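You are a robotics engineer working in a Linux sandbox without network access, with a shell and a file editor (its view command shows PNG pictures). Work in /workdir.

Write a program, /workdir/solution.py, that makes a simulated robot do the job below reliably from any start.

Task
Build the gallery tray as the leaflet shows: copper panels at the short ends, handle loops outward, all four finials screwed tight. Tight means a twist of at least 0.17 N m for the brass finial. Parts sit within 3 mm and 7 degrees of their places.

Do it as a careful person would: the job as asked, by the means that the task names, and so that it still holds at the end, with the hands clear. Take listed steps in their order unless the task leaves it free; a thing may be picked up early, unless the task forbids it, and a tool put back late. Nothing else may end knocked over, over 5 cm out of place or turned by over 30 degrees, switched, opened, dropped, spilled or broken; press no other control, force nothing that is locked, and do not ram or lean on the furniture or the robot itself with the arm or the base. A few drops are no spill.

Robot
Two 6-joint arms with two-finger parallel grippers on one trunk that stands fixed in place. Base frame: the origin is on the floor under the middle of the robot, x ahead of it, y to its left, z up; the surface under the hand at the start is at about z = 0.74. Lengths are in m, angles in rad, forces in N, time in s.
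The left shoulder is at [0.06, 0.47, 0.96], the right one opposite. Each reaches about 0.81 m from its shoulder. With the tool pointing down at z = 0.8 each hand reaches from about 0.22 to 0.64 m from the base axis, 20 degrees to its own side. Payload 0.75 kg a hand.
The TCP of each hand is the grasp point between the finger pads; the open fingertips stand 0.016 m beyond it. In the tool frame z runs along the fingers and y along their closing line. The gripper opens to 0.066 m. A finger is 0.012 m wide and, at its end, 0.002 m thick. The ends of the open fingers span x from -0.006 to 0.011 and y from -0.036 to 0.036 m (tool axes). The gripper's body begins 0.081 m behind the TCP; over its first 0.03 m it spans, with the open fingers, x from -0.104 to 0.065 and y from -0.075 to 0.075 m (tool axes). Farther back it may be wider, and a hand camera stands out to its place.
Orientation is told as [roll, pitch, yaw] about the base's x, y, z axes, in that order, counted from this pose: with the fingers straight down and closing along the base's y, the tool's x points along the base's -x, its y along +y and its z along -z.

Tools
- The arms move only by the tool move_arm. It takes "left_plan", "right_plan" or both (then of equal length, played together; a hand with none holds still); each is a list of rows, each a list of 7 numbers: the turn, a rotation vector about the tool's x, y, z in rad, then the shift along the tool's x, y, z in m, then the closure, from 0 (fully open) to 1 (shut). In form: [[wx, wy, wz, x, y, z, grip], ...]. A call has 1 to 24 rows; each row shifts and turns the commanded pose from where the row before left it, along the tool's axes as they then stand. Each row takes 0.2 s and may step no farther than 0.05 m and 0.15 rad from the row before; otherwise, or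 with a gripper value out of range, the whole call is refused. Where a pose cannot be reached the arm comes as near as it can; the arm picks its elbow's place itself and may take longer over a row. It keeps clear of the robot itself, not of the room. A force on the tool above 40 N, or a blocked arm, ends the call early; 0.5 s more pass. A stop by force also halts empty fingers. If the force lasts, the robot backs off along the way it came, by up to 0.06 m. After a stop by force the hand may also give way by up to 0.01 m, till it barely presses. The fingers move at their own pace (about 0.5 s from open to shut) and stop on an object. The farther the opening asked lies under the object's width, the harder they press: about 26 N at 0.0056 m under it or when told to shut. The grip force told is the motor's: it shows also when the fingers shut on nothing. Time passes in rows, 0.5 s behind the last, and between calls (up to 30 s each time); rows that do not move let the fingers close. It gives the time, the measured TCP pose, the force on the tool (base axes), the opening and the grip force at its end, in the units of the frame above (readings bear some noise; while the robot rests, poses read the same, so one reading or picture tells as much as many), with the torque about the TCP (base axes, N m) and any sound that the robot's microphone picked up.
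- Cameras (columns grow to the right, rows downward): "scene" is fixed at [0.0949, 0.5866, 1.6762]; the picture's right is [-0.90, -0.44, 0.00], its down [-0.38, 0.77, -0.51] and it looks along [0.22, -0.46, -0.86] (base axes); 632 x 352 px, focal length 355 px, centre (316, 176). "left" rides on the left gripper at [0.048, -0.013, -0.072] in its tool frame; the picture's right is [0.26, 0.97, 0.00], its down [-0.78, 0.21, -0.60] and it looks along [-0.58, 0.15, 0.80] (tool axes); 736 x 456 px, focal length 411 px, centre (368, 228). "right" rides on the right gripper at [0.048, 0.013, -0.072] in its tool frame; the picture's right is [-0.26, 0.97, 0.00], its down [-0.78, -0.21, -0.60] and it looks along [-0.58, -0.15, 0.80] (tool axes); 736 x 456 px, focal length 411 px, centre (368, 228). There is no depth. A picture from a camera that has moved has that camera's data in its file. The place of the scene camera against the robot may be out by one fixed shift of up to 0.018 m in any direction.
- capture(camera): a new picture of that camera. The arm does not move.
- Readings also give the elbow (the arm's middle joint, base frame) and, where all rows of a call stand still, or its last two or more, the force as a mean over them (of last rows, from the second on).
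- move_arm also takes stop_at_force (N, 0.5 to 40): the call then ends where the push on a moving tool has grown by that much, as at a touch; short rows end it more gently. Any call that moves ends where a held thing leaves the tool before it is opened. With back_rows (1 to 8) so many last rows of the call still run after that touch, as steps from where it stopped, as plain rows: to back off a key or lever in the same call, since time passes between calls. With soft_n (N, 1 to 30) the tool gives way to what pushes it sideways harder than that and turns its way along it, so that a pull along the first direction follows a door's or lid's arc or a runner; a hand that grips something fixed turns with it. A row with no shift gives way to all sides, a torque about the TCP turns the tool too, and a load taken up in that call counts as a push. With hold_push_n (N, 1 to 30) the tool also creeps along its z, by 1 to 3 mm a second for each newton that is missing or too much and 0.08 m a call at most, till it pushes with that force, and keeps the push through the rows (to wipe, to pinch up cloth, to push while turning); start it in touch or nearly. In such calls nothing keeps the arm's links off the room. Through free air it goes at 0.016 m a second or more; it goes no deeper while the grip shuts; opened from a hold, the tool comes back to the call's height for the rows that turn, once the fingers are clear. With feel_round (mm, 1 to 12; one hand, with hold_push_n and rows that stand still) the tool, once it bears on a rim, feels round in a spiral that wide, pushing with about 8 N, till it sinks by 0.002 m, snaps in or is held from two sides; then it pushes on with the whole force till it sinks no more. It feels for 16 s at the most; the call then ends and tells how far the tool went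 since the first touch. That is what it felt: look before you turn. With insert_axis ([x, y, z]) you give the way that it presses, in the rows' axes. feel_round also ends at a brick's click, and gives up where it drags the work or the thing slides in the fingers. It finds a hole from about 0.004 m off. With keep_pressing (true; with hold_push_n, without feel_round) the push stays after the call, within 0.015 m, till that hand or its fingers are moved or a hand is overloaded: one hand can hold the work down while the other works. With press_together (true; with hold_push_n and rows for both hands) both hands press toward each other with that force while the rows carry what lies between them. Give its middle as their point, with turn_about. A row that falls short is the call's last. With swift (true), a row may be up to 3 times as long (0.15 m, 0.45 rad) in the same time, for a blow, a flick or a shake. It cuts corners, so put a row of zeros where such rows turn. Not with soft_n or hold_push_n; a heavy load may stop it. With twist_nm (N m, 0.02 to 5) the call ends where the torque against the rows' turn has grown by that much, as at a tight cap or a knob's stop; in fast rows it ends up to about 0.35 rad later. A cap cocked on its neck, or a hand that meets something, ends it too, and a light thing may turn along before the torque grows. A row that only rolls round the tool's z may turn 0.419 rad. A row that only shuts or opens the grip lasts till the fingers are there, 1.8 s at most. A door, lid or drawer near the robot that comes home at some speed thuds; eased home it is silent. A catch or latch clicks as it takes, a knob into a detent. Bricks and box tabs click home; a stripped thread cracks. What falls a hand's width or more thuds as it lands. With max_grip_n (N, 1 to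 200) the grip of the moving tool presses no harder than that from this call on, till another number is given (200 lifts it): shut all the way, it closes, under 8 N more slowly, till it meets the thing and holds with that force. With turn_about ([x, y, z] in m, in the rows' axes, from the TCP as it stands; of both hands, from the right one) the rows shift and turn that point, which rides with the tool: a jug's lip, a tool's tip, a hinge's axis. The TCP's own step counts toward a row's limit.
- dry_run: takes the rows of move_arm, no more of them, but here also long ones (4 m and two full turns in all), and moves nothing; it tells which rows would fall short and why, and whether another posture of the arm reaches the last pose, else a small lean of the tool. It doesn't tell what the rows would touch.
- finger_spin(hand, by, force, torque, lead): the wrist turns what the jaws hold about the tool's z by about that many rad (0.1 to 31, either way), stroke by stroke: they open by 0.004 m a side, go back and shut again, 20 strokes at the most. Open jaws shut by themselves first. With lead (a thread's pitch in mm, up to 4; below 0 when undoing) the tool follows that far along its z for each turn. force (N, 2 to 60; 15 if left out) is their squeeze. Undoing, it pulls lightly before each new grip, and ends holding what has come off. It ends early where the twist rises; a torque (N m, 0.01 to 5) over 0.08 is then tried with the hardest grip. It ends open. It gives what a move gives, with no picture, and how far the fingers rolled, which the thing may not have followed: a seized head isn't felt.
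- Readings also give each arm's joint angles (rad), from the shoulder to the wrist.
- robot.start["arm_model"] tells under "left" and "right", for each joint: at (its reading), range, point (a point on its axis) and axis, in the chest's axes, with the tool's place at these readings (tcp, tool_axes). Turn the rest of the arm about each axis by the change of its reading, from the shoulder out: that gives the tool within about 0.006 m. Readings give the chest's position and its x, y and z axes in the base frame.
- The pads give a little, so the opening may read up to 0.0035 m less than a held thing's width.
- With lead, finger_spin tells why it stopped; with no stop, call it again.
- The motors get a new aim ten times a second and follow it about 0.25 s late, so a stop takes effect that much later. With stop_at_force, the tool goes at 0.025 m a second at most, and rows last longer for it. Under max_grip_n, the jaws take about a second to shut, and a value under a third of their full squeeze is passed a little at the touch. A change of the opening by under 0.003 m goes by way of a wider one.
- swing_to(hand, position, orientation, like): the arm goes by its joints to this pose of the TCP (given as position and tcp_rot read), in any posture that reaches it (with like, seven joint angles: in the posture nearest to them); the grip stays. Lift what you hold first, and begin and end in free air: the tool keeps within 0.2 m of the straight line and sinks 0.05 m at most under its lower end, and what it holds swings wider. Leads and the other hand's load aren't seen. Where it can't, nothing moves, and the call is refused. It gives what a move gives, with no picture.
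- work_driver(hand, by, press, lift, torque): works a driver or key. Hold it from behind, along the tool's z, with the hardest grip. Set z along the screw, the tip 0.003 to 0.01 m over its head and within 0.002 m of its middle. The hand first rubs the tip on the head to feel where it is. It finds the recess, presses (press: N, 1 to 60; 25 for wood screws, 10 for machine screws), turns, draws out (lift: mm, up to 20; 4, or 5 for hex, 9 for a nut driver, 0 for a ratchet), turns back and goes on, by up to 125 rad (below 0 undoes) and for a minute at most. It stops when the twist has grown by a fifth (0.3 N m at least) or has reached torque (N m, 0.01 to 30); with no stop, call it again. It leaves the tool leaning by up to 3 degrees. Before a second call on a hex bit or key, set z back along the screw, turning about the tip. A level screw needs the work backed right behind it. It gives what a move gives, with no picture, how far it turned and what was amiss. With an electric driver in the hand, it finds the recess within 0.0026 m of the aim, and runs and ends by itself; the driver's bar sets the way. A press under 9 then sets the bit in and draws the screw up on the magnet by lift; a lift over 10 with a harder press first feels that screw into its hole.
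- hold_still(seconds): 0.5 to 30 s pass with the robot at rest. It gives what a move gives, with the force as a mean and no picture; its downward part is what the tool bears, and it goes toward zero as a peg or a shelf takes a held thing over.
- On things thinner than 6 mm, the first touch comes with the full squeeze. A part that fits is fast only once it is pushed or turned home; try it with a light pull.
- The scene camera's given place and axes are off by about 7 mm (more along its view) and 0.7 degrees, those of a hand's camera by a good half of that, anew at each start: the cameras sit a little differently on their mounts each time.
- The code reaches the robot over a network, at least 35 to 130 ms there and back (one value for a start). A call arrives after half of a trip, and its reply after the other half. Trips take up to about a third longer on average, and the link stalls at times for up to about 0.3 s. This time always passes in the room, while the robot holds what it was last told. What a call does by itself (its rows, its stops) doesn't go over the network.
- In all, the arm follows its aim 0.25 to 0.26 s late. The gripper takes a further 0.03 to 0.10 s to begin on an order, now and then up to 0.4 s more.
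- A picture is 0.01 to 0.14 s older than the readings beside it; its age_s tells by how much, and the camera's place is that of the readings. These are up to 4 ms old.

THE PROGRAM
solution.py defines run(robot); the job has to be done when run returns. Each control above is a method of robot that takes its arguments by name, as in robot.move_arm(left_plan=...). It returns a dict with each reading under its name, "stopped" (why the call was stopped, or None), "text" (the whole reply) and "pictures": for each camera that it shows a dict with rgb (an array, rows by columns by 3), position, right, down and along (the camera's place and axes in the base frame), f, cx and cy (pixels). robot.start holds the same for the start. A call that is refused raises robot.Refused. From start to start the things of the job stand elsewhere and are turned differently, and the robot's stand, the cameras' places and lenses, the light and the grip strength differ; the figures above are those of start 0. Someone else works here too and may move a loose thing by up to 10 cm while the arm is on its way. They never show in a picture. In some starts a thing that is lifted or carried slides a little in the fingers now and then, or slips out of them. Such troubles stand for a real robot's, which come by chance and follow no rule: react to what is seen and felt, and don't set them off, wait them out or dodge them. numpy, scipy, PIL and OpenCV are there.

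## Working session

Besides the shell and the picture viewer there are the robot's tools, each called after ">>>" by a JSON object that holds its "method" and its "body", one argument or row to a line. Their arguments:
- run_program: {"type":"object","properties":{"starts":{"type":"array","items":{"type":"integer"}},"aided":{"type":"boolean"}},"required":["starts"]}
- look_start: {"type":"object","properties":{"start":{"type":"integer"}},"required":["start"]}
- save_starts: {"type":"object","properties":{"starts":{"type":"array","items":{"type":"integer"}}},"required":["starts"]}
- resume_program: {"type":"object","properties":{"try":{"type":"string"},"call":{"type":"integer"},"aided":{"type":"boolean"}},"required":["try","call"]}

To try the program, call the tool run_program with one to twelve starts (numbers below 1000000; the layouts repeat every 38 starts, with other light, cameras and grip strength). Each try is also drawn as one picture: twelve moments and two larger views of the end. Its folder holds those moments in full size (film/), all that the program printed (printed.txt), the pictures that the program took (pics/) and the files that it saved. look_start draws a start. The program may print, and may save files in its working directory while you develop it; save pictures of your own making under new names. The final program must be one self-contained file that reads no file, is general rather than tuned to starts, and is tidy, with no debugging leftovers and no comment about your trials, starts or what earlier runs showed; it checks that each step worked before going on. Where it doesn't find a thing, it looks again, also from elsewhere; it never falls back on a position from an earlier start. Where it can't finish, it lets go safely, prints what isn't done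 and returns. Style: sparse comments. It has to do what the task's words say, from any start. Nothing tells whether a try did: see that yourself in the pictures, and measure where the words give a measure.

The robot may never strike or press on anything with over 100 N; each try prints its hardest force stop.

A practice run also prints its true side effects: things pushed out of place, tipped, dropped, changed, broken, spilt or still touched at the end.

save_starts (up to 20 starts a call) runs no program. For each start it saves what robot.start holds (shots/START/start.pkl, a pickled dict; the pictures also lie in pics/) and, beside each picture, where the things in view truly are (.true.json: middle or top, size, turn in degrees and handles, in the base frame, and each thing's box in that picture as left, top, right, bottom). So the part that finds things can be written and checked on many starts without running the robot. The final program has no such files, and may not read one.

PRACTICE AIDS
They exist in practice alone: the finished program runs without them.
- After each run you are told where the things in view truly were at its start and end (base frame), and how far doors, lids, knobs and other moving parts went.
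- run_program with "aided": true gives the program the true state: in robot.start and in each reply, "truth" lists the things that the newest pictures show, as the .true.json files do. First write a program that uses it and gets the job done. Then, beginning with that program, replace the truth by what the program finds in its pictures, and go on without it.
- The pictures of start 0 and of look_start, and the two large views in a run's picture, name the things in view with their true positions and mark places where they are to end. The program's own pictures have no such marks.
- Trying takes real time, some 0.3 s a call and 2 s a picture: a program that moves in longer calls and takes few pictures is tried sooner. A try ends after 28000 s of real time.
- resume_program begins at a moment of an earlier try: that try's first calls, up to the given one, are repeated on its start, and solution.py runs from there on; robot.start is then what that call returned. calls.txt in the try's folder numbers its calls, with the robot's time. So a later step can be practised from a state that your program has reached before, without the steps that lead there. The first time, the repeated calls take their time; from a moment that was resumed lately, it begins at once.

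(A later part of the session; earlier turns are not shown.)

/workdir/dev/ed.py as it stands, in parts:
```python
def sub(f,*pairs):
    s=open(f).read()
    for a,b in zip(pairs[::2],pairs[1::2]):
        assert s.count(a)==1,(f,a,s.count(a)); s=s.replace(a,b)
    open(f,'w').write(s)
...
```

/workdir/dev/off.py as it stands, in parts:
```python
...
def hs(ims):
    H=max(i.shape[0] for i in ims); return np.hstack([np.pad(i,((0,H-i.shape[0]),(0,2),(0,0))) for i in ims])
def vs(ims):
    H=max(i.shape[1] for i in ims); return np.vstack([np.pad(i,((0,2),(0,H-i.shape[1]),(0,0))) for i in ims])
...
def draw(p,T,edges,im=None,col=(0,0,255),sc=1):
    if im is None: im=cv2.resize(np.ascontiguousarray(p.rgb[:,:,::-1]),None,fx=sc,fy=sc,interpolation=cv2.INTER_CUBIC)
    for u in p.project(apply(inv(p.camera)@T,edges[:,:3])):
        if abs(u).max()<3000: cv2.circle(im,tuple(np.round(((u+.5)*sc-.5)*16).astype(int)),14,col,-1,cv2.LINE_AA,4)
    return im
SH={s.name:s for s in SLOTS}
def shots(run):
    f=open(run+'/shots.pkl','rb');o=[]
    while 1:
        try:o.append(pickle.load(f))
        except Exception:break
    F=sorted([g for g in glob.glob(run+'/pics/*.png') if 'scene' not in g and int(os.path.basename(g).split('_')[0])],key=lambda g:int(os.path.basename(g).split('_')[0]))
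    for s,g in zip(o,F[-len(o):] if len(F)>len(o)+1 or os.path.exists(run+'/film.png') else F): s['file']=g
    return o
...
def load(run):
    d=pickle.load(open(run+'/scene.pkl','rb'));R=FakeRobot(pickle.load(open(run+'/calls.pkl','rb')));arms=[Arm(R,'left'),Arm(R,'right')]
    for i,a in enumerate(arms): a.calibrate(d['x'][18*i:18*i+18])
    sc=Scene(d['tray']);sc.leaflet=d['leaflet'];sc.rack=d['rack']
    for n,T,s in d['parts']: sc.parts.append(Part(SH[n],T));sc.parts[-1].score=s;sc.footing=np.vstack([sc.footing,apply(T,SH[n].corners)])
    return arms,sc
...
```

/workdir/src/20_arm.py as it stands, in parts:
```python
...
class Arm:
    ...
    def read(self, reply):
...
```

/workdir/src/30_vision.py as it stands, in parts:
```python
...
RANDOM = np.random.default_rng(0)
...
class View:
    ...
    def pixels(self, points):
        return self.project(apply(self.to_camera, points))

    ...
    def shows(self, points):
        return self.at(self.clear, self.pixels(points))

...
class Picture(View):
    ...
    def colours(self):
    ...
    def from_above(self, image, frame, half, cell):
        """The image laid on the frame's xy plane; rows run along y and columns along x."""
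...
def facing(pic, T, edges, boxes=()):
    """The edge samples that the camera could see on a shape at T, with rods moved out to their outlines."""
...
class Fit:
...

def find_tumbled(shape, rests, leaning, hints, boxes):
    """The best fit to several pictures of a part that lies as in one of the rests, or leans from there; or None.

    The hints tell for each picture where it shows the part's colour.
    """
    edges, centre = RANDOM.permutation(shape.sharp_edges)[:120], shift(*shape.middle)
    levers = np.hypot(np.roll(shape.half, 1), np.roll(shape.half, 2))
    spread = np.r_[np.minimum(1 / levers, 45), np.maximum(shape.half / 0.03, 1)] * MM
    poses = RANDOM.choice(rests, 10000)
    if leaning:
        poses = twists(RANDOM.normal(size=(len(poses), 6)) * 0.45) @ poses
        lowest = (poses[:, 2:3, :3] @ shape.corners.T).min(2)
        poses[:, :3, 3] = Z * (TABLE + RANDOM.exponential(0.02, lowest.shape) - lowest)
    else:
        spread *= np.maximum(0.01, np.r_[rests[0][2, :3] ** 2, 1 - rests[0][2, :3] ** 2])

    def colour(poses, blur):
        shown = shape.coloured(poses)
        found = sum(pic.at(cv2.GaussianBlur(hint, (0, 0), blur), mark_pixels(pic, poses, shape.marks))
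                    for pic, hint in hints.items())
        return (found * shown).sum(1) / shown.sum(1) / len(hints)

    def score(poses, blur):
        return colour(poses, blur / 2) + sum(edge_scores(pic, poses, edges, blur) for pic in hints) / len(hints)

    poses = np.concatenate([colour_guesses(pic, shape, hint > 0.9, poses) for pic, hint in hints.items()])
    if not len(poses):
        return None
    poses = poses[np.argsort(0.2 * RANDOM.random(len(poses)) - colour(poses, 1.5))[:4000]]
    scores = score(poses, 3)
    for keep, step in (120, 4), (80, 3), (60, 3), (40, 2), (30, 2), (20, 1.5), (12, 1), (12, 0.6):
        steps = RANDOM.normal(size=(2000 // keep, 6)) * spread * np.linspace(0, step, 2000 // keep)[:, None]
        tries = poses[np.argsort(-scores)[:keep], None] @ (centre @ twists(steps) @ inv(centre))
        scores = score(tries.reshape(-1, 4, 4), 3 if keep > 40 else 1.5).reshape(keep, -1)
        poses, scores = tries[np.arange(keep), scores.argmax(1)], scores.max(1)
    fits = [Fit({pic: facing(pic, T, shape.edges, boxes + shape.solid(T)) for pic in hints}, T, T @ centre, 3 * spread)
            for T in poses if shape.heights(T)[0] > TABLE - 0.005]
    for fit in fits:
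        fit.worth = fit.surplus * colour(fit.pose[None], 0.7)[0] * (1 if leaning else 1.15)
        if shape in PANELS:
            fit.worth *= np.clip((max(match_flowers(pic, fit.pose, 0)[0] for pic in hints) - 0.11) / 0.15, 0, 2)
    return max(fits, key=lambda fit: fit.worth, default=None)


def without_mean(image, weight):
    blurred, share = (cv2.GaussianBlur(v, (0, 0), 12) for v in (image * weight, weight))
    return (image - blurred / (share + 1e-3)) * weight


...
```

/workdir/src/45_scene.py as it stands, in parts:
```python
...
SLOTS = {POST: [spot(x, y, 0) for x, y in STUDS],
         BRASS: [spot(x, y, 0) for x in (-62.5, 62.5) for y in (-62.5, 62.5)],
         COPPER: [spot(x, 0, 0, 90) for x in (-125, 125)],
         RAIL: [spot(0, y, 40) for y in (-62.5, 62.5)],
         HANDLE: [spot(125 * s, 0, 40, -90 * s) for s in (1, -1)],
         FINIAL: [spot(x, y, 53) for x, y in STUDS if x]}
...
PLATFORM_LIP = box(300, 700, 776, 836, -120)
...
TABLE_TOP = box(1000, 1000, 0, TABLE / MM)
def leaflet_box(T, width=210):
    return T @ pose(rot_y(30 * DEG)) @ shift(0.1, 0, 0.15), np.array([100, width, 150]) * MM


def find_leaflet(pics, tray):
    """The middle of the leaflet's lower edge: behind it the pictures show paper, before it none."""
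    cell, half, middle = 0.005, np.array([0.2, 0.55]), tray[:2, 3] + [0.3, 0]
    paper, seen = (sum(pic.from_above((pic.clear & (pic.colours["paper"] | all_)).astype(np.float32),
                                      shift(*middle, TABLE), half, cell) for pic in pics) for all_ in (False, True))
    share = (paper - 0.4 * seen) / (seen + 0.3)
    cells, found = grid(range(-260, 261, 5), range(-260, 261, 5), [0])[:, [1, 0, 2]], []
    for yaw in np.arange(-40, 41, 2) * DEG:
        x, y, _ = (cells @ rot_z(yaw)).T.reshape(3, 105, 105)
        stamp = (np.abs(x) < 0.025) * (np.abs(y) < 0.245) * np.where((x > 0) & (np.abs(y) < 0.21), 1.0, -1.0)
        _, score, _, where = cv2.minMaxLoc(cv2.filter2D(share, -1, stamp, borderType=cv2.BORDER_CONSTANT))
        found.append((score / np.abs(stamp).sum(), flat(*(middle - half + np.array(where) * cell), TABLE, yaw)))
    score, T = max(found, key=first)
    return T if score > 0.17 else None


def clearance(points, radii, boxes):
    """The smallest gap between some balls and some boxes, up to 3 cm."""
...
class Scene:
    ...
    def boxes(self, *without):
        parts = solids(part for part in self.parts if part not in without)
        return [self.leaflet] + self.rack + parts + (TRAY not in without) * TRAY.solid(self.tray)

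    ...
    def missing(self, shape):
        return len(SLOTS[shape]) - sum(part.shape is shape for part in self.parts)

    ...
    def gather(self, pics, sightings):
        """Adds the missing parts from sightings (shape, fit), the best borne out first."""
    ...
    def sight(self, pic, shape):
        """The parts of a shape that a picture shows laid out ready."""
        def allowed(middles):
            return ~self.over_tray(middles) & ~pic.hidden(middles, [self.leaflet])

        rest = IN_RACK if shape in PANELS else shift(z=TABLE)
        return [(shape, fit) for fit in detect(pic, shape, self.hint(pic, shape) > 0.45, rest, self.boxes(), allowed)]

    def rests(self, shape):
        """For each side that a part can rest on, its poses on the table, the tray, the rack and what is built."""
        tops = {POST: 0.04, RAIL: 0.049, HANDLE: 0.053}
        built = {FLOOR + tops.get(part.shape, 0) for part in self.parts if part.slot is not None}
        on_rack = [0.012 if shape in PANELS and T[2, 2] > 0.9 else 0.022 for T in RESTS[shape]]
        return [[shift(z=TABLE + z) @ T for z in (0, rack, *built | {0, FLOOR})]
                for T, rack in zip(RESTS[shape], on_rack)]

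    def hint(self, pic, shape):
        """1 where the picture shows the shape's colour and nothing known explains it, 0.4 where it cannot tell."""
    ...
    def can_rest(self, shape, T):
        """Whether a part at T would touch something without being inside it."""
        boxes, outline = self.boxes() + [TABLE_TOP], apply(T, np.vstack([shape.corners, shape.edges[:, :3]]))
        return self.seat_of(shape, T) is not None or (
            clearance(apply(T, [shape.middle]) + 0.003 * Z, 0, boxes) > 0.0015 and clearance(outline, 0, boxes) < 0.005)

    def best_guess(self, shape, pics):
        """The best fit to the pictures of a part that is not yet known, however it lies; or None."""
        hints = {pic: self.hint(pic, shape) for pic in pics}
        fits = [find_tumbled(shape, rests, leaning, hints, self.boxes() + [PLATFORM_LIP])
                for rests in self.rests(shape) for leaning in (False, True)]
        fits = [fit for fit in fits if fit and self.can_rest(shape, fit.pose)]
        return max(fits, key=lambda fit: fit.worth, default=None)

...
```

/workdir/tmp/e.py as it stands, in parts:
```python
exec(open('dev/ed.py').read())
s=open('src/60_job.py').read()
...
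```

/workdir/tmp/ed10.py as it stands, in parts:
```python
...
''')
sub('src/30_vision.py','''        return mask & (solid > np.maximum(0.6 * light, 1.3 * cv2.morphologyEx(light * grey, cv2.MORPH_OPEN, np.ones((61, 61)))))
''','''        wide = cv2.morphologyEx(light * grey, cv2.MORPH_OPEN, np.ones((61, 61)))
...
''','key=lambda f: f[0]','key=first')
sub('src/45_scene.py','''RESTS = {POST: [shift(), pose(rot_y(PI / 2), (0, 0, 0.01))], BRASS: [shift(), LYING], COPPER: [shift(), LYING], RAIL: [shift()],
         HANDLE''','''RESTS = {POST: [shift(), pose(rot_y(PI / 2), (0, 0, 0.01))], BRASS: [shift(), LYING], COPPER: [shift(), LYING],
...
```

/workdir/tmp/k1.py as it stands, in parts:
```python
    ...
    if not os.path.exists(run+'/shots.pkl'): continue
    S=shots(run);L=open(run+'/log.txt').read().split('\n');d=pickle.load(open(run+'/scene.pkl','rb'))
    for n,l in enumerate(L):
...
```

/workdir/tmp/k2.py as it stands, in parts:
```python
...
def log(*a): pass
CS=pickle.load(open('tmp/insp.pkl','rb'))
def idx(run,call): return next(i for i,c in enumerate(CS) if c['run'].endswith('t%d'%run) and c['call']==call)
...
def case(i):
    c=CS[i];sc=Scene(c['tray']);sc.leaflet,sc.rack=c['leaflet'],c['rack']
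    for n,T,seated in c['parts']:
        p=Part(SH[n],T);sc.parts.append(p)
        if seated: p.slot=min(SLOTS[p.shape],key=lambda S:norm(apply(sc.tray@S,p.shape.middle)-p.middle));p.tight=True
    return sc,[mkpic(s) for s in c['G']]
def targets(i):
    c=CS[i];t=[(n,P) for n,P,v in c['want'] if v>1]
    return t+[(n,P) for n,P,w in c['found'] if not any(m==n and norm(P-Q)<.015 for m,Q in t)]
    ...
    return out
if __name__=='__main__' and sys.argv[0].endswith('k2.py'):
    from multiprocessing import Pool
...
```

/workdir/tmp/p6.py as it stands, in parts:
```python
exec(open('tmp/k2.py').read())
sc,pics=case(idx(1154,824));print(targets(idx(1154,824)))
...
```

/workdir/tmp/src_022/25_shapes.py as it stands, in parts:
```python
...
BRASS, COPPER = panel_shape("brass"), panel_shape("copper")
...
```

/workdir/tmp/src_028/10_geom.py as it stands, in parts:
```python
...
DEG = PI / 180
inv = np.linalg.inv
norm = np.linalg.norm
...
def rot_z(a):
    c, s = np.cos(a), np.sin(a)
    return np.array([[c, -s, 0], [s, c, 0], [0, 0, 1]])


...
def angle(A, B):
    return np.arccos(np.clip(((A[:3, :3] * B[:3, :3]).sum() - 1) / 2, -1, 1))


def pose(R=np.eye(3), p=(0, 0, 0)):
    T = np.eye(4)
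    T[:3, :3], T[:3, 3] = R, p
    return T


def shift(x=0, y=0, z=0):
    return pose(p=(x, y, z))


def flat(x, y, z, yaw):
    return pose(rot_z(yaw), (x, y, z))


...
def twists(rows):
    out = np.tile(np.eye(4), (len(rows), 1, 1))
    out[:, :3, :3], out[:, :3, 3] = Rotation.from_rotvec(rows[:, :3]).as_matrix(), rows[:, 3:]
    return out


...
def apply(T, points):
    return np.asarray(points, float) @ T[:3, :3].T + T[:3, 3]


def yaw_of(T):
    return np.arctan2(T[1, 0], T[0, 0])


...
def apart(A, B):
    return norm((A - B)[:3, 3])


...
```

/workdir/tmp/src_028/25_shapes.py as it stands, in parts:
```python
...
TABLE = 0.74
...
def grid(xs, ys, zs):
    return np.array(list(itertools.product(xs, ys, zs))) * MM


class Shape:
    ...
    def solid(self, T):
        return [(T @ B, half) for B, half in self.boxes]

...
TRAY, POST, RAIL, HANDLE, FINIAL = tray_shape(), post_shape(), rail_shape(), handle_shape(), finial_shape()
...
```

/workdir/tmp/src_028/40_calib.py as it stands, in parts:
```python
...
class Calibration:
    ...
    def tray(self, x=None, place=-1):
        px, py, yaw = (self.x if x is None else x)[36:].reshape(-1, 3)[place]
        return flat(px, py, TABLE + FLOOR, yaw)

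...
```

```bash
cd /workdir && export OMP_NUM_THREADS=1 && cat > tmp/p7.py <<'E'
exec(open('tmp/k2.py').read().replace("if __name__=='__main__'","if 0"))
import re
L=[]
for i,c in enumerate(CS):
    txt=open(c['run']+'/log.txt').read()
    for m in re.finditer(r'p%d\] +found ([a-z ]+?) ([\d.]+) [\d.]+ \[([^]]*)\] \[([^]]*)\]'%(c['k']+2),txt):
        z=np.array(m[4].split(),float)
        P=np.array(m[3].split(),float)/1e3
        if z.max()<9.75 and not any(n==m[1] and norm(P-Q)<.004 for _,n,Q,_ in L): L.append((i,m[1],P,z))
L.append((idx(1154,824),'handle',np.array([.4257,-.186,.7718]),np.array([3,8,5])))
def t(a):
    i,n,P,z=a;sc,pics=case(i);o=[]
    for k in range(4):
        f=sc.best_guess(SH[n],pics);o.append(round(f.worth)*(1 if norm(apply(f.pose,SH[n].middle)-P)<.008 else -1) if f else 0)
    return i,CS[i]['run'][-4:],n,z,o
from multiprocessing import Pool
R=Pool(2).map(t,L,1)
for r in R: print(*r)
print(sum(w>45 for r in R for w in r[4]),sum(w>15 for r in R for w in r[4]),4*len(R))
E
time python3 tmp/p7.py
```

```text
1 1028 brass panel [0.6 8.5 5.3] [70, 227, 222, 169]
3 1028 brass panel [0.  9.5 3. ] [236, 212, 234, 212]
4 1028 brass panel [0.1 9.5 3.2] [312, 221, 207, 304]
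5 1028 brass panel [0.1 9.6 2.9] [300, 293, 295, 269]
6 1028 brass panel [0.  9.6 2.9] [58, 68, 161, 69]
8 1028 brass panel [0.  9.6 2.7] [330, 318, 360, 352]
9 1028 brass panel [0.  9.6 2.7] [342, 342, 324, 324]
10 1028 brass panel [0.  9.6 2.7] [321, 310, 354, 301]
11 1028 brass panel [0.1 9.6 3. ] [341, 328, 257, 375]
13 1028 brass panel [0.  9.6 2.8] [38, 253, 289, 309]
14 1028 brass panel [0.1 9.6 2.8] [99, 24, 19, 41]
19 1032 copper panel [3.6 9.3 0.9] [319, 312, 323, 304]
29 1039 brass panel [0.2 6.8 7.3] [-34, -173, -169, 0]
42 1041 brass panel [2.4 9.4 2.4] [186, 182, 170, 183]
43 1041 brass panel [2.5 9.7 0.2] [493, 495, 481, 493]
59 1038 post [0.  8.1 5.8] [155, 162, 153, 157]
75 1052 brass panel [0.  9.6 2.7] [302, 310, 238, 290]
90 1054 copper panel [0.  9.5 3.3] [360, 98, 369, 359]
98 1066 copper panel [3.  9.5 0.1] [400, 398, 417, 414]
108 1106 copper panel [3.2 9.5 0.8] [291, 263, 293, 296]
113 1106 handle [0.2 5.9 8.1] [-9, 164, 25, -3]
127 1118 brass panel [0.  9.6 2.8] [288, 310, 291, 306]
135 1121 brass panel [0.1 9.6 2.7] [331, 239, 247, 327]
253 1145 rail [0.3 5.4 8.4] [61, 17, 19, -24]
332 1154 brass panel [3.7 0.3 9.3] [338, 353, 363, 328]
333 1154 copper panel [3.3 0.9 9.4] [470, 489, 483, 477]
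350 1157 brass panel [4.1 0.  9.1] [332, 326, 328, 325]
360 1157 finial [9.1 4.  0.7] [63, 45, 45, 65]
365 1160 brass panel [3.2 9.4 0.5] [338, 337, 350, 351]
376 1163 brass panel [0.2 9.5 3.1] [307, 283, 302, 310]
396 1167 finial [9.2 3.8 0.2] [40, 46, 46, 48]
410 1176 brass panel [0.  9.6 2.7] [333, 304, 332, 344]
337 1154 handle [3 8 5] [42, -3, -5, 7]
111 122 132
real	3m29.864s
user	6m49.474s
sys	0m1.720s
```

```bash
cd /workdir && export OMP_NUM_THREADS=1 && cat > tmp/p8.py <<'E'
exec(open('tmp/k2.py').read().replace("if __name__=='__main__'","if 0"))
import re,time
L=[]
for i in (1,6,13,14,29,90,113,253,59):
    c=CS[i];txt=open(c['run']+'/log.txt').read()
    for m in re.finditer(r'p%d\] +found ([a-z ]+?) ([\d.]+) [\d.]+ \[([^]]*)\] \[([^]]*)\]'%(c['k']+2),txt):
        z=np.array(m[4].split(),float)
        if z.max()<9.75: L.append((i,m[1],np.array(m[3].split(),float)/1e3,z))
L.append((idx(1154,824),'handle',np.array([.4257,-.186,.7718]),np.array([3,8,5])))
src=open('src/30_vision.py').read();src=src[src.index('def find_tumbled'):src.index('def without_mean')]
def variant(*pairs):
    s=src
    for a,b in zip(pairs[::2],pairs[1::2]): assert a in s,a;s=s.replace(a,b)
    return s
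OLD=src[src.index('    scores = score(poses, 3)'):src.index('        poses, scores = tries')]
def sched(S,n=2000):
    return '''    scores = score(poses, %g)
    for keep, step, blur in %s:
        steps = RANDOM.normal(size=(%d // keep, 6)) * spread * np.linspace(0, step, %d // keep)[:, None]
        tries = poses[np.argsort(-scores)[:keep], None] @ (centre @ twists(steps) @ inv(centre))
        scores = score(tries.reshape(-1, 4, 4), blur).reshape(keep, -1)
'''%(S[0][2],S,n,n)
TAIL=[(60,3,3),(40,2,1.5),(30,2,1.5),(20,1.5,1.5),(12,1,1.5),(12,.6,1.5)]
exec(open('tmp/p8v.py').read())
def t(a):
    i,n,P,z=a;sc,pics=case(i);sh=SH[n];hints={p:sc.hint(p,sh) for p in pics};O=[]
    for v in V:
        exec(v,globals());o=[];t0=time.time()
        for k in range(5):
            f=find_tumbled(sh,sc.rests(sh)[-1],True,hints,sc.boxes()+[PLATFORM_LIP]);o.append(round(f.worth)*(1 if norm(apply(f.pose,sh.middle)-P)<.008 else -np.sign(f.worth)) if f else 0)
        O.append(([int(x) for x in o],time.time()-t0))
    return i,n,O
from multiprocessing import Pool
R=Pool(2).map(t,L,1)
for r in R: print(r[0],r[1][:6],*[str(o).replace(' ','') for o,_ in r[2]])
print([(sum(w>45 for r in R for w in r[2][k][0]),round(np.mean([r[2][k][1] for r in R])/5,2)) for k in range(len(V))])
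E
cat > tmp/p8v.py <<'E'
A=sched([(250,12,12),(200,10,12),(160,8,6),(120,6,6),(100,4,3),(80,3,3)]+TAIL,3000)
V=[variant(),variant(OLD,A),variant(OLD,A,'* 0.45)','* RANDOM.uniform(0.2, 0.8, (len(poses), 1)))')]
E
time python3 tmp/p8.py
```

```text
1 brass  [112,233,122,83,52] [213,194,224,222,238] [212,219,243,217,239]
6 brass  [306,340,310,246,278] [284,333,340,343,327] [322,332,338,319,338]
13 brass  [295,312,315,185,315] [312,307,303,307,308] [314,310,298,308,314]
14 brass  [262,211,271,314,282] [281,276,277,312,280] [254,285,266,262,245]
29 brass  [-13,-3,-120,-82,-176] [0,0,-4,-29,0] [-3,-159,0,0,0]
90 copper [345,365,367,354,360] [362,355,361,360,361] [361,361,370,361,361]
113 handle [72,-12,123,137,158] [161,169,168,161,160] [167,70,169,87,149]
253 rail [119,-6,167,114,-59] [-58,-57,197,192,204] [129,-50,-53,144,-8]
59 post [157,155,155,155,155] [151,151,152,157,151] [151,151,154,152,152]
337 handle [-1,-27,0,-2,-42] [147,117,-70,-71,-20] [145,-4,-3,-5,-66]
[(37, np.float64(0.83)), (40, np.float64(1.35)), (38, np.float64(1.36))]
real	1m30.507s
user	2m54.832s
sys	0m1.736s
```

```bash
cd /workdir && export OMP_NUM_THREADS=1 && cat > tmp/p6.py <<'E'
exec(open('tmp/k2.py').read())
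rows=[]
for i,sh in (6,BRASS),(14,BRASS),(29,BRASS),(396,FINIAL),(360,FINIAL):
  sc,pics=case(i);hints={p:sc.hint(p,sh) for p in pics}
  for k in range(2):
    f=find_tumbled(sh,sc.rests(sh)[-1],True,hints,sc.boxes()+[PLATFORM_LIP])
    T=f.pose;boxes, outline = sc.boxes() + [TABLE_TOP], apply(T, np.vstack([sh.corners, sh.edges[:, :3]]))
    print(i,round(f.worth),f.count,round(f.match,2),round(f.surplus),apply(f.pose,sh.middle)*1e3,f.pose[2,:3],sc.can_rest(sh,f.pose),clearance(apply(T, [sh.middle]) + 0.003 * Z, 0, boxes),clearance(apply(T, [sh.middle]) + 0.003 * Z, 0, sc.rack),clearance(outline, 0, boxes))
  P=targets(i)[0][1];r=130 if sh.half.max()<.03 else 300;ims=[]
  for p in pics:
        h=np.dstack([sc.hint(p,sh)*255]*3).astype(np.uint8);im=np.ascontiguousarray(p.rgb[:,:,::-1])
        h=draw(p,f.pose,facing(p,f.pose,sh.edges,sc.boxes()+sh.solid(f.pose)),h)
        ims+=[cv2.resize(cv2.getRectSubPix(x,(r,r),tuple(p.pixels(P).tolist())),(170,170),interpolation=cv2.INTER_AREA if r>200 else cv2.INTER_CUBIC) for x in (im,h)]
  rows.append(hs(ims))
cv2.imwrite('tmp/a.png',vs(rows[1:]))
E
python3 tmp/p6.py
```

```text
6 306 345 0.86 212 [505.21 280.01 767.5 ] [0.   0.96 0.29] False 0.008499073062089808 0.008499073062089808 0.005453772221804765
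6 340 344 0.91 219 [505.17 280.   767.61] [-0.    0.95 -0.3 ] False 0.00860218807558278 0.00860218807558278 0.005426367046767355
14 276 309 0.72 167 [540.39 264.76 767.57] [ 0.01  0.96 -0.28] False 0.008567566978633187 0.008567566978633187 0.005559298930771847
14 234 287 0.64 140 [540.29 264.49 768.2 ] [ 0.01  0.95 -0.32] False 0.009196187698491856 0.009196187698491856 0.005928691242767981
29 71 175 0.49 57 [551.85 372.6  762.97] [ 0.26  0.76 -0.6 ] True 0.01583621530535728 0.025106843706260408 0.0
29 3 110 0.37 11 [544.68 368.42 777.33] [-0.45  0.52  0.72] True 0.009483129912516826 0.025851835953717855 0.0
396 56 155 0.61 72 [360.2  -90.67 750.53] [-1.   0.1 -0. ] True 0.013526546012446405 0.03 0.0
396 15 109 0.4 19 [365.09 -99.1  755.44] [-0.48  0.39  0.79] True 0.018441828671738048 0.03 0.0
360 65 163 0.61 75 [333.01 -77.92 750.68] [-0.91 -0.4  -0.07] True 0.013682220291822866 0.03 0.0
360 58 147 0.6 66 [333.08 -77.85 750.85] [-0.88  0.47 -0.07] True 0.013852001210852394 0.03 0.0
```

View /workdir/tmp/a.png

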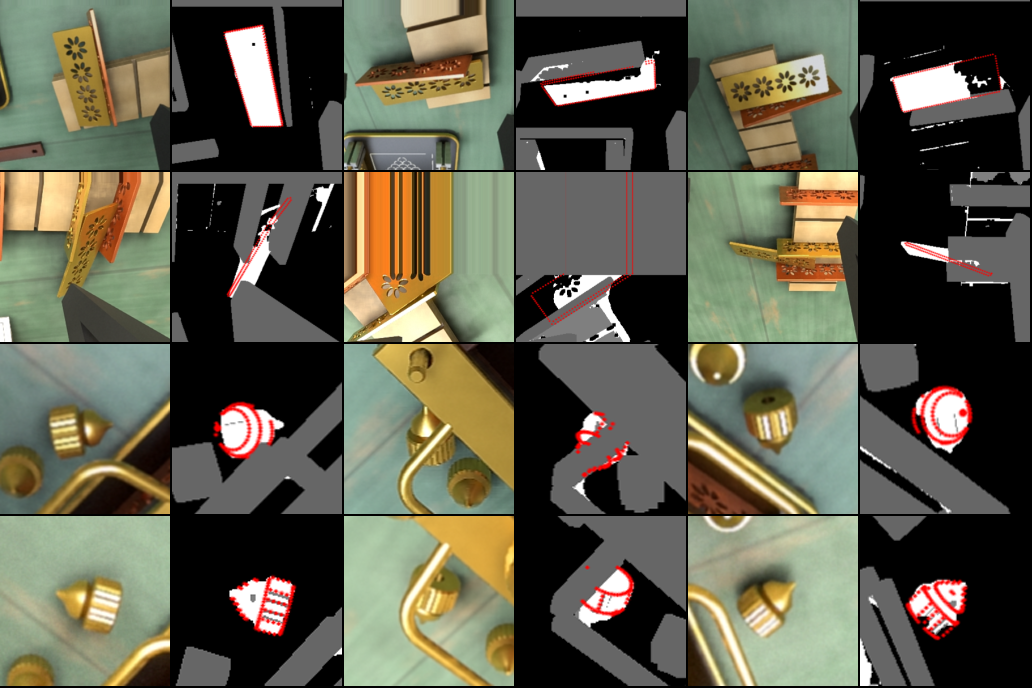

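```bash
cd /workdir && export OMP_NUM_THREADS=1 && cat > tmp/p8v.py <<'E'
M=[(120,4,3),(80,3,3)]
V=[variant(OLD,sched([(250,12,12),(200,10,12),(160,8,6),(120,6,6)]+M+TAIL,2000)),
variant(OLD,sched([(250,10,8),(200,10,8),(200,8,8),(160,8,5),(160,6,5),(120,6,5)]+M+TAIL,2000)),
variant(OLD,sched([(200,10,8),(160,10,8),(120,8,8),(100,8,5),(100,6,5),(80,6,5),(80,4,3),(60,3,3)]+TAIL,3000)),]
E
time python3 tmp/p8.py
```

```text
1 brass  [218,230,225,202,222] [202,193,232,224,189] [236,232,242,222,233]
6 brass  [339,298,295,337,293] [327,320,309,338,278] [339,334,324,308,338]
13 brass  [311,310,315,295,308] [305,295,308,302,312] [314,321,296,312,318]
14 brass  [281,282,283,318,276] [318,312,284,312,280] [247,280,279,286,282]
29 brass  [-9,0,0,-1,-175] [-7,-141,0,0,-156] [0,-186,-8,-126,0]
90 copper [359,347,368,361,361] [361,361,362,362,368] [360,360,363,361,361]
113 handle [15,148,77,161,140] [134,131,58,165,137] [149,149,167,170,134]
253 rail [200,98,-48,-54,-56] [197,-60,-53,145,-14] [-52,-52,-5,202,-53]
59 post [152,156,152,157,152] [155,153,156,152,153] [151,151,153,152,151]
337 handle [-67,123,-25,153,-1] [-84,48,-41,-39,-6] [-69,-5,-17,-71,118]
[(38, np.float64(1.12)), (38, np.float64(1.15)), (37, np.float64(1.47))]
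real	1m35.101s
user	3m4.105s
sys	0m2.182s
```

```bash
cd /workdir && export OMP_NUM_THREADS=1 && python3 - <<'E'
exec(open('dev/ed.py').read())
sub('src/30_vision.py','''    poses = RANDOM.choice(rests, 10000)
    if leaning:
''','''    poses = RANDOM.choice(rests, 10000)
    # Each round: how many poses stay in the race, how far they are shaken, and how blurred the pictures are.
    rounds = [(120, 4, 3), (80, 3, 3), (60, 3, 3), (40, 2, 1.5), (24, 1.5, 1.5), (12, 1, 1.5), (12, 0.6, 1.5)]
    if leaning:
        rounds = [(250, 12, 12), (200, 10, 12), (160, 8, 6), (120, 6, 6)] + rounds
''','''    scores = score(poses, 3)
    for keep, step in (120, 4), (80, 3), (60, 3), (40, 2), (30, 2), (20, 1.5), (12, 1), (12, 0.6):
        steps = RANDOM.normal(size=(2000 // keep, 6)) * spread * np.linspace(0, step, 2000 // keep)[:, None]
''','''    scores = score(poses, rounds[0][2])
    for keep, step, blur in rounds:
        steps = RANDOM.normal(size=(3000 // keep, 6)) * spread * np.linspace(0, step, 3000 // keep)[:, None]
''',"3 if keep > 40 else 1.5).reshape","blur).reshape")
sub('src/45_scene.py',"clearance(outline, 0, boxes) < 0.005)","clearance(outline, 0, boxes) < 0.01)")
E
cat tmp/g3.py; ls runs | grep -E "^02[378]" | tr '\n' ' '
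```

```text
exec(open('dev/off.py').read())
def log(*a): pass
for run in sys.argv[1:]:
    run='runs/'+run;S=shots(run);arms,sc0=load(run);t=time.time()
    n=next(i for i,s in enumerate(S) if s['scene'] and s['scene'][1]);m=next(i for i,s in enumerate(S) if s['scene'])
    sc=Scene(sc0.tray);sc.leaflet=sc0.leaflet
    close=[mkpic(s) for s in S[m+2:n]]
    sc.gather([mkpic(s) for s in S[m:m+2]]+close,[x for p in close for sh in SLOTS for x in sc.sight(p,sh)])
    err=[min([norm(p.middle-q.middle) for q in sc0.parts if q.shape is p.shape]+[.9])*1e3 for p in sc.parts]
    print(run[-8:],len(sc0.parts),len(sc.parts),'max diff %.1f'%max(err),'min score %.2f'%min(p.score for p in sc.parts),int(time.time()-t),flush=True)
023_start1038 023_start1052 023_start1054 023_start1066 023_start152 023_start156 023_start159 023_start162 023_start163 023_start168 023_start169 023_start175 027_start1106 027_start1109 027_start1118 027_start1121 027_start228 027_start229 027_start230 027_start231 027_start234 027_start241 027_start248 027_start249 028_start1140 028_start1143 028_start1145 028_start1149 028_start1150 028_start1154 028_start1157 028_start1160 028_start1163 028_start1167 028_start1171 028_start1176 
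```

```bash
cd /workdir && export OMP_NUM_THREADS=1 && cat > tmp/g4.py <<'E'
exec(open('dev/off.py').read())
def log(*a): pass
def t(run):
    run='runs/'+run;S=shots(run);arms,sc0=load(run);t=time.time()
    n=next(i for i,s in enumerate(S) if s['scene'] and s['scene'][1]);m=next(i for i,s in enumerate(S) if s['scene'])
    P=[]
    for s in S[:n]:
        a=arms[s['h']=='right'];a.q,a.gap=s['q'],s['gap'];P.append(Picture(dict(rgb=cv2.imread(s['file'])[:,:,::-1].copy()),a))
    sc=Scene(sc0.tray);L=find_leaflet(P[:m+2],sc.tray)
    if L is not None: sc.leaflet=leaflet_box(L)
    close=P[m+2:]
    sc.gather(P,[x for p in close for sh in SLOTS for x in sc.sight(p,sh)])
    err=[min([norm(p.middle-q.middle) for q in sc0.parts if q.shape is p.shape]+[.9])*1e3 for p in sc.parts]
    print(run[-8:],len(sc0.parts),len(sc.parts),{s.name:sc.missing(s) for s in SLOTS if sc.missing(s)},'leaflet',None if L is None else (int(apart(sc.leaflet[0],sc0.leaflet[0])*1e3),int(angle(sc.leaflet[0],sc0.leaflet[0])/DEG)),'max diff %.1f'%max(err),'min score %.2f / %.2f'%(min(p.score for p in sc.parts),min(p.score for p in sc0.parts)),[np.median(a.casts,0)[::2] for a in arms],int(time.time()-t),flush=True)
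from multiprocessing import Pool
Pool(2).map(t,sys.argv[1:],1)
E
timeout 570 python3 tmp/g4.py 028_start1149 $(ls runs | grep -E "^02[378]" | grep -v 1149)
```

```text
tart1038 20 20 {} leaflet (0, 0) max diff 1.4 min score 1.27 / 1.24 [array([-0.07, -0.02], dtype=float32), array([-0.06, -0.05], dtype=float32)] 28
tart1149 17 20 {} leaflet (70, 0) max diff 165.1 min score 1.41 / 1.38 [array([ 0.07, -0.14], dtype=float32), array([ 0.07, -0.17], dtype=float32)] 29
tart1052 20 20 {} leaflet (5, 0) max diff 3.8 min score 1.10 / 1.09 [array([ 0.  , -0.15], dtype=float32), array([-0.03, -0.14], dtype=float32)] 26
tart1054 20 20 {} leaflet (5, 0) max diff 4.5 min score 1.26 / 1.23 [array([ 0.02, -0.12], dtype=float32), array([ 0.03, -0.11], dtype=float32)] 27
start152 20 20 {} leaflet (0, 0) max diff 3.9 min score 1.41 / 1.41 [array([ 0. , -0.1], dtype=float32), array([ 0.  , -0.07], dtype=float32)] 26
tart1066 20 20 {} leaflet (0, 0) max diff 3.7 min score 1.25 / 1.30 [array([-0.02, -0.1 ], dtype=float32), array([-0.04, -0.07], dtype=float32)] 31
start156 20 20 {} leaflet (10, 0) max diff 5.0 min score 1.17 / 1.07 [array([ 0.02, -0.13], dtype=float32), array([ 0.05, -0.15], dtype=float32)] 26
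start159 20 20 {} leaflet (0, 0) max diff 1.5 min score 1.28 / 1.31 [array([ 0.03, -0.15], dtype=float32), array([ 0.  , -0.14], dtype=float32)] 29
start162 20 20 {} leaflet (15, 2) max diff 2.9 min score 1.20 / 1.19 [array([ 0.02, -0.2 ], dtype=float32), array([ 0.04, -0.13], dtype=float32)] 29
start163 20 20 {} leaflet (0, 0) max diff 2.5 min score 1.40 / 1.39 [array([-0.05, -0.07], dtype=float32), array([ 0.02, -0.14], dtype=float32)] 30
start168 20 20 {} leaflet (4, 2) max diff 0.7 min score 1.45 / 1.50 [array([ 0.  , -0.13], dtype=float32), array([ 0.02, -0.1 ], dtype=float32)] 29
start169 20 20 {} leaflet (4, 0) max diff 3.1 min score 1.36 / 1.17 [array([-0.07, -0.03], dtype=float32), array([-0.03, -0.02], dtype=float32)] 27
start175 20 20 {} leaflet (0, 0) max diff 1.3 min score 1.27 / 1.32 [array([ 0.  , -0.14], dtype=float32), array([-0.02, -0.13], dtype=float32)] 29
tart1106 20 20 {} leaflet (0, 0) max diff 2.6 min score 1.30 / 1.16 [array([-0.07, -0.08], dtype=float32), array([-0.02, -0.11], dtype=float32)] 27
tart1118 20 20 {} leaflet (0, 0) max diff 5.6 min score 1.43 / 1.44 [array([-0.03, -0.11], dtype=float32), array([-0.03, -0.12], dtype=float32)] 29
tart1109 20 20 {} leaflet (4, 2) max diff 2.1 min score 1.33 / 1.28 [array([ 0.07, -0.16], dtype=float32), array([ 0.02, -0.14], dtype=float32)] 31
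tart1121 20 20 {} leaflet (10, 0) max diff 3.1 min score 1.25 / 1.33 [array([ 0.03, -0.1 ], dtype=float32), array([-0.02, -0.08], dtype=float32)] 26
start228 20 20 {} leaflet (10, 1) max diff 3.4 min score 1.46 / 1.44 [array([-0.04, -0.11], dtype=float32), array([ 0.02, -0.16], dtype=float32)] 28
start229 20 20 {} leaflet (0, 2) max diff 3.3 min score 1.34 / 1.38 [array([ 0.01, -0.17], dtype=float32), array([ 0.  , -0.11], dtype=float32)] 30
start230 20 20 {} leaflet (0, 0) max diff 0.9 min score 1.30 / 1.29 [array([-0.02, -0.13], dtype=float32), array([-0.  , -0.14], dtype=float32)] 34
start231 20 20 {} leaflet (0, 1) max diff 3.0 min score 1.32 / 1.30 [array([ 0.04, -0.13], dtype=float32), array([-0.03, -0.09], dtype=float32)] 30
start234 20 20 {} leaflet (5, 0) max diff 2.3 min score 1.28 / 1.13 [array([-0.05, -0.1 ], dtype=float32), array([-0.07, -0.07], dtype=float32)] 29
start241 20 20 {} leaflet (172, 42) max diff 3.3 min score 1.21 / 1.22 [array([ 0.04, -0.12], dtype=float32), array([ 0.06, -0.14], dtype=float32)] 36
start248 20 20 {} leaflet (5, 0) max diff 1.6 min score 1.46 / 1.45 [array([ 0.04, -0.12], dtype=float32), array([-0.09,  0.  ], dtype=float32)] 34
start249 20 20 {} leaflet (10, 2) max diff 2.6 min score 1.42 / 1.42 [array([ 0.05, -0.14], dtype=float32), array([ 0.  , -0.12], dtype=float32)] 31
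tart1140 20 20 {} leaflet (5, 0) max diff 2.8 min score 1.42 / 1.31 [array([ 0.  , -0.18], dtype=float32), array([-0.04, -0.15], dtype=float32)] 32
tart1143 20 20 {} leaflet (4, 1) max diff 2.0 min score 1.35 / 1.36 [array([-0.03, -0.1 ], dtype=float32), array([-0.02, -0.09], dtype=float32)] 39
tart1145 19 19 {'post': 1} leaflet (0, 0) max diff 1.1 min score 1.22 / 1.26 [array([ 0.06, -0.2 ], dtype=float32), array([ 0.04, -0.15], dtype=float32)] 42
tart1150 20 20 {} leaflet (5, 0) max diff 1.3 min score 1.28 / 1.35 [array([ 0. , -0.1], dtype=float32), array([ 0.02, -0.08], dtype=float32)] 44
tart1154 20 20 {} leaflet (0, 0) max diff 3.1 min score 1.36 / 1.30 [array([ 0.  , -0.15], dtype=float32), array([-0.02, -0.12], dtype=float32)] 40
tart1157 20 19 {'post': 1} leaflet (7, 0) max diff 1.7 min score 1.26 / 1.28 [array([ 0.04, -0.12], dtype=float32), array([ 0.04, -0.13], dtype=float32)] 37
tart1160 20 20 {} leaflet (0, 0) max diff 1.2 min score 1.40 / 1.47 [array([ 0.04, -0.23], dtype=float32), array([ 0.02, -0.17], dtype=float32)] 44
tart1163 20 20 {} leaflet (0, 0) max diff 4.1 min score 1.19 / 1.22 [array([-0.06, -0.04], dtype=float32), array([-0.02, -0.02], dtype=float32)] 41
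tart1167 20 20 {} leaflet (0, 0) max diff 2.3 min score 1.26 / 1.09 [array([-0.03, -0.06], dtype=float32), array([0., 0.], dtype=float32)] 39
```

```bash
cd /workdir && export OMP_NUM_THREADS=1 && grep -h leaflet runs/027_start241/log.txt runs/028_start1145/log.txt runs/028_start1157/log.txt | cut -c1-200; cat > tmp/g5.py <<'E'
exec(open('dev/off.py').read())
def log(*a): pass
def pics_of(run):
    run='runs/'+run;S=shots(run);arms,sc0=load(run)
    n=next(i for i,s in enumerate(S) if s['scene'] and s['scene'][1]);m=next(i for i,s in enumerate(S) if s['scene'])
    P=[]
    for s in S[:n]:
        a=arms[s['h']=='right'];a.q,a.gap=s['q'],s['gap'];P.append(Picture(dict(rgb=cv2.imread(s['file'])[:,:,::-1].copy()),a));P[-1].truth=s['truth']
    return P,m,sc0,arms
if sys.argv[0].endswith('g5.py'):
  rows=[]
  for run in sys.argv[1:]:
    P,m,sc0,arms=pics_of(run);pics=P[:m+2];tray=sc0.tray
    L=find_leaflet(pics,tray);print(None if L is None else (L[:2,3],yaw_of(L)/DEG))
    print([t for p in P for t in p.truth or [] if 'leaf' in t['name']][:1])
    cell, half, middle = 0.005, np.array([0.2, 0.55]), tray[:2, 3] + [0.3, 0]
    paper, seen = (sum(pic.from_above((pic.clear & (pic.colours["paper"] | all_)).astype(np.float32),shift(*middle, TABLE), half, cell) for pic in pics) for all_ in (False, True))
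    share = (paper - 0.4 * seen) / (seen + 0.3)
    ims=[np.dstack([(share+.4)*255]*3).astype(np.uint8)]
    for p in pics[-2:]: ims+=[cv2.resize(x,None,fx=.36,fy=.36,interpolation=cv2.INTER_AREA) for x in (p.rgb[:,:,::-1],np.dstack([p.colours['paper']*255]*3).astype(np.uint8))]
    rows.append(hs(ims))
  cv2.imwrite('tmp/a.png',vs(rows))
E
python3 tmp/g5.py 027_start241 028_start1149
```

```text
[110 176s p50] leaflet (array([718.7, 368. ]), np.float64(-40.0)) 31 {'post': 0, 'brass panel': 0, 'copper panel': 0, 'rail': 0, 'handle': 0, 'finial': 0}
[108 157s p49] leaflet (array([682.,  50.]), np.float64(-6.0)) 30 {'post': 1, 'brass panel': 0, 'copper panel': 0, 'rail': 0, 'handle': 0, 'finial': 0}
[102 143s p48] leaflet (array([615.8,  42.3]), np.float64(12.0)) 29 {'post': 0, 'brass panel': 0, 'copper panel': 0, 'rail': 0, 'handle': 0, 'finial': 0}
(array([0.65, 0.09]), np.float64(2.0))
[]
(array([ 0.62, -0.  ]), np.float64(0.0))
[]
```

View /workdir/tmp/a.png

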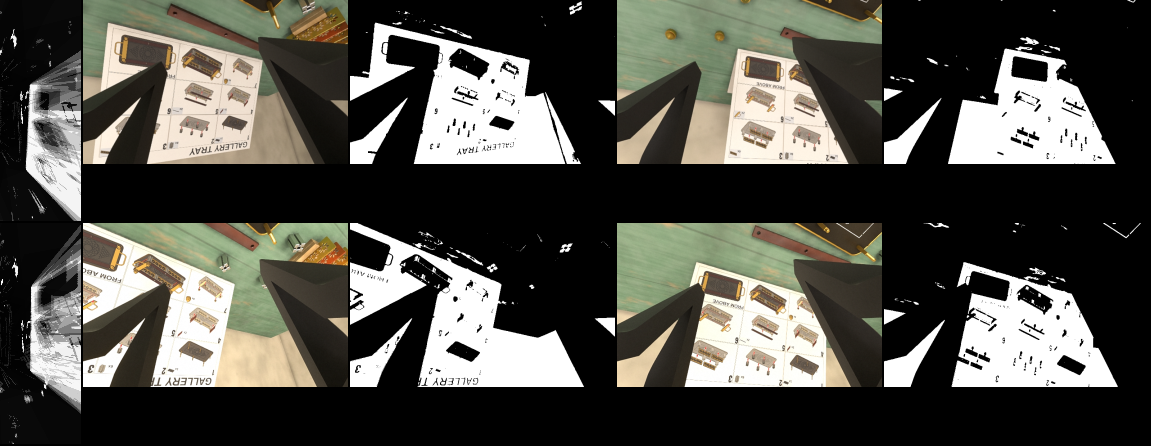

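```bash
cd /workdir && export OMP_NUM_THREADS=1 && cat > tmp/g6.py <<'E'
exec(open('tmp/g5.py').read())
def t(run):
    P,m,sc0,arms=pics_of(run);pics=P[:m+2];tray=sc0.tray
    cell, half, middle = 0.005, np.array([0.2, 0.55]), tray[:2, 3] + [0.3, 0]
    paper, seen = (sum(pic.from_above((pic.clear & (pic.colours["paper"] | all_)).astype(np.float32),shift(*middle, TABLE), half, cell) for pic in pics) for all_ in (False, True))
    share = (paper - 0.4 * seen) / (seen + 0.3)
    cells, found = grid(range(-260, 261, 5), range(-260, 261, 5), [0])[:, [1, 0, 2]], []
    for yaw in np.arange(-40, 41, 2) * DEG:
        x, y, _ = (cells @ rot_z(yaw)).T.reshape(3, 105, 105)
        stamp = (np.abs(x) < 0.025) * (np.abs(y) < 0.245) * np.where((x > 0) & (np.abs(y) < 0.21), 1.0, -1.0)
        _, score, _, where = cv2.minMaxLoc(cv2.filter2D(share, -1, stamp, borderType=cv2.BORDER_CONSTANT))
        found.append((round(float(score / np.abs(stamp).sum()),2), ((middle - half + np.array(where) * cell)*1e3).astype(int).tolist(), round(yaw/DEG)))
    b=max(found);print(run[-4:],(tray[:2,3]*1e3).astype(int),round(yaw_of(tray)/DEG)%180-90,b,max(f for f in found if abs(f[2]-b[2])>16),flush=True)
from multiprocessing import Pool
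Pool(2).map(t,sys.argv[1:],1)
E
timeout 570 python3 tmp/g6.py $(ls runs | grep -E "^02[2378]")
```

```text
1032 [378   2] -1 (0.37, [613, -12], -6) (0.17, [698, 222], -40)
1028 [473  30] -6 (0.36, [703, -69], 4) (0.18, [763, 215], -40)
1039 [418  -2] 0 (0.4, [653, 87], 2) (0.26, [743, 392], -40)
1041 [421  66] -5 (0.36, [656, 66], -4) (0.18, [686, 256], -24)
t115 [ 454 -102] -1 (0.37, [689, -57], 6) (0.22, [769, 257], -40)
t117 [358  23] -7 (0.34, [588, 118], 6) (0.27, [668, 428], -40)
t119 [481   0] 2 (0.39, [681, 50], -6) (0.23, [801, 350], -40)
t122 [370  46] 0 (0.37, [610, -83], -4) (0.16, [595, -213], 14)
t128 [384 -61] 3 (0.39, [609, -161], -2) (0.16, [639, 53], -20)
t136 [363 109] -1 (0.37, [593, 159], 0) (0.22, [693, 469], -40)
t139 [492  57] -2 (0.38, [737, 67], -10) (0.17, [787, 262], -40)
t150 [382  36] 2 (0.37, [672, -123], 10) (0.16, [717, -318], 40)
1038 [449 -47] 2 (0.37, [684, -7], 4) (0.22, [769, 287], -40)
1052 [356 -15] -5 (0.37, [626, -5], -4) (0.18, [691, -305], 40)
1054 [408  10] 0 (0.38, [683, 5], -6) (0.16, [758, 275], -24)
1066 [473  30] -6 (0.36, [703, -69], 4) (0.17, [763, 215], -40)
t152 [437  55] 3 (0.39, [677, 65], 8) (0.23, [772, 400], -40)
t156 [448 103] 0 (0.37, [718, 123], -2) (0.18, [798, 383], -40)
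t159 [470   5] 1 (0.39, [730, 45], 10) (0.24, [795, 370], -40)
t162 [443 -65] -1 (0.38, [713, 14], -6) (0.18, [778, 229], -40)
t163 [480 -33] 1 (0.39, [730, 6], 4) (0.21, [815, 316], -40)
t168 [399 -66] 1 (0.36, [614, 18], -6) (0.23, [704, 283], -40)
t169 [385 111] 0 (0.39, [620, 36], 12) (0.18, [680, 341], -40)
t175 [439 -63] -8 (0.38, [674, -148], 2) (0.18, [689, 41], -16)
1106 [448 103] 0 (0.37, [718, 118], -2) (0.18, [788, 373], -40)
1109 [470   5] 1 (0.4, [725, 50], 10) (0.24, [790, 365], -40)
1118 [399 -66] 1 (0.36, [619, 33], -6) (0.23, [709, 288], -40)
1121 [389  44] -1 (0.39, [559, 54], 0) (0.26, [679, 394], -40)
t228 [437  55] 3 (0.39, [677, 55], 10) (0.23, [762, 390], -40)
t229 [ 454 -102] -1 (0.35, [689, -47], 4) (0.22, [774, 262], -40)
t230 [473  29] -6 (0.36, [703, -70], 4) (0.18, [763, 214], -40)
t231 [358  22] -7 (0.35, [588, 107], 6) (0.28, [668, 427], -40)
t234 [378   3] 0 (0.36, [613, -16], -6) (0.17, [698, 228], -40)
t241 [418  -2] 0 (0.38, [653, 87], 2) (0.26, [748, 397], -40)
t248 [414   2] -4 (0.4, [659, -132], 14) (0.17, [734, -352], 40)
t249 [441  18] 4 (0.37, [661, -31], 0) (0.15, [741, -311], 40)
1140 [437  55] 3 (0.39, [677, 55], 10) (0.23, [757, 385], -40)
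1143 [359  23] -7 (0.36, [589, 108], 6) (0.29, [674, 433], -40)
1145 [481   0] 2 (0.39, [681, 49], -6) (0.23, [806, 354], -40)
1149 [365  20] -4 (0.35, [615, -4], 0) (0.17, [690, 250], -40)
1150 [444 -65] -1 (0.38, [714, 9], -6) (0.18, [779, 234], -40)
1154 [384 -61] 3 (0.39, [609, -156], -2) (0.16, [639, 53], -20)
1157 [385 112] 1 (0.4, [620, 37], 12) (0.18, [700, 372], -38)
1160 [415   2] -4 (0.37, [665, -142], 14) (0.16, [740, -362], 40)
1163 [439 -63] -8 (0.39, [674, -148], 2) (0.17, [749, -428], 40)
1167 [367  87] -1 (0.37, [612, 92], 8) (0.19, [582, 147], -10)
1171 [371 113] 4 (0.38, [626, 198], 4) (0.24, [711, 523], -40)
1176 [382  36] 2 (0.38, [672, -128], 10) (0.17, [682, -243], 28)
```

```bash
cd /workdir && export OMP_NUM_THREADS=1 && python3 - <<'E'
exec(open('dev/ed.py').read())
sub('src/45_scene.py','''        found.append((score / np.abs(stamp).sum(), flat(*(middle - half + np.array(where) * cell), TABLE, yaw)))
''','''        T = flat(*(middle - half + np.array(where) * cell), TABLE, yaw)
        found.append((score / np.abs(stamp).sum() - 0.1 * abs(yaw), T))
''')
E
tmp/lg.sh 028_start1145 108 220 "ease|tray" | grep -v -E "guess post$" | cut -c1-110 | head -24
cat > tmp/g7.py <<'E'
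exec(open('tmp/g5.py').read())
rows=[]
for run in sys.argv[1:]:
    P,m,sc0,arms=pics_of(run);sc=Scene(sc0.tray);sc.leaflet=sc0.leaflet;close=P[m+2:]
    seen=[x for p in close for x in sc.sight(p,POST)]
    TP={tuple(np.round(t['centre'],3)) for p in P for t in p.truth or [] if 'post' in t['name']}
    for Q in TP:
        n=sum(norm(apply(f.pose,POST.middle)-Q)<.006 for _,f in seen);V=[p for p in close if p.shows(np.array([Q])+.02*Z)[0]]
        print(run[-4:],np.array(Q)*1e3,n,len(V))
        if n<2:
            ims=[]
            for p in sorted(V,key=lambda p:norm(p.camera[:3,3]-Q))[:4]:
                for x in (p.rgb[:,:,::-1],np.dstack([sc.hint(p,POST)*255]*3).astype(np.uint8)): ims.append(cv2.resize(cv2.getRectSubPix(np.ascontiguousarray(x),(100,100),tuple(p.pixels(np.array(Q)).tolist())),(150,150)))
            rows.append(hs(ims))
cv2.imwrite('tmp/a.png',vs(rows))
E
python3 tmp/g7.py 028_start1145 028_start1157
```

```text
[108 157s p49] leaflet (array([682., 50]), np.float64(-6.0)) 30 {'post': 1, 'brass panel': 0, 'copper panel': 
[113 196s p51] guess post -2.69 [444.7 -856.4 750.1]
[115 200s p52] guess post -18 [663.1 -674.2 760]
[117 203s p53] guess post 20.7 [622.3 -625.2 763]
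[119 206s p54] guess post -1.66 [508.1 -671.7 758.2]
[121 210s p55] guess post 15.1 [413.6 -620.4 768.3]
[123 213s p56] guess post 26.2 [484.3 -296.7 770.6]
[123 213s p56] INSPECT [484.3 -296.7 760]
[130 228s p59] part 68 0.694 0.963 [0 -0 0 -0.3 -0.1 -0]
[130 228s p59] part 87 0.527 0.969 [-0 -0 -2.1 0.6 -0.5 0.1]
[132 237s p60] guess post 18.6 [527.6 -49.8 750]
[134 240s p61] guess post 4.65 [583.3 2.1 764.7]
[136 244s p62] guess post 2.8 [744.3 -551.2 764.7]
[140 250s p64] guess post -14.2 [439.2 -199 770]
[142 252s p65] guess post 9.9 [458.3 -34.2 753.1]
[144 255s p66] guess post 30.1 [474.5 -108.4 766.6]
[144 255s p66] INSPECT [474.5 -108.4 760]
[155 287s p70] guess post 6.64 [347.4 -360.3 761.8]
[158 295s p71] guess post 7.17 [468.8 -10.6 750]
[160 298s p72] guess post 29 [671.7 378.8 762.6]
[160 298s p72] INSPECT [671.7 378.8 760]
[167 314s p75] found post 161 0.719 [675.6 385 760] [0 0 10] 
[167 314s p75] MOVE post 0.403 left [427.5 435.2 760.1] [415.9 123 749.7] t0 x0 w20/36 
[169 321s p76] part 67 0.604 0.92 [0 -0 14.6 0.9 0.9 -0.2]
1145 [448. 341. 760.] 5 6
1145 [426. 438. 760.] 2 2
1145 [330. 360. 760.] 2 3
1145 [346. 435. 760.] 4 4
1145 [674. 389. 760.] 3 2
1145 [387. 219. 760.] 2 5
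1157 [305. 623. 760.] 0 2
1157 [220. 440. 760.] 1 3
1157 [506. 387. 760.] 0 6
1157 [491. 306. 760.] 0 5
1157 [472. 575. 760.] 0 4
1157 [333. 555. 760.] 0 4
```

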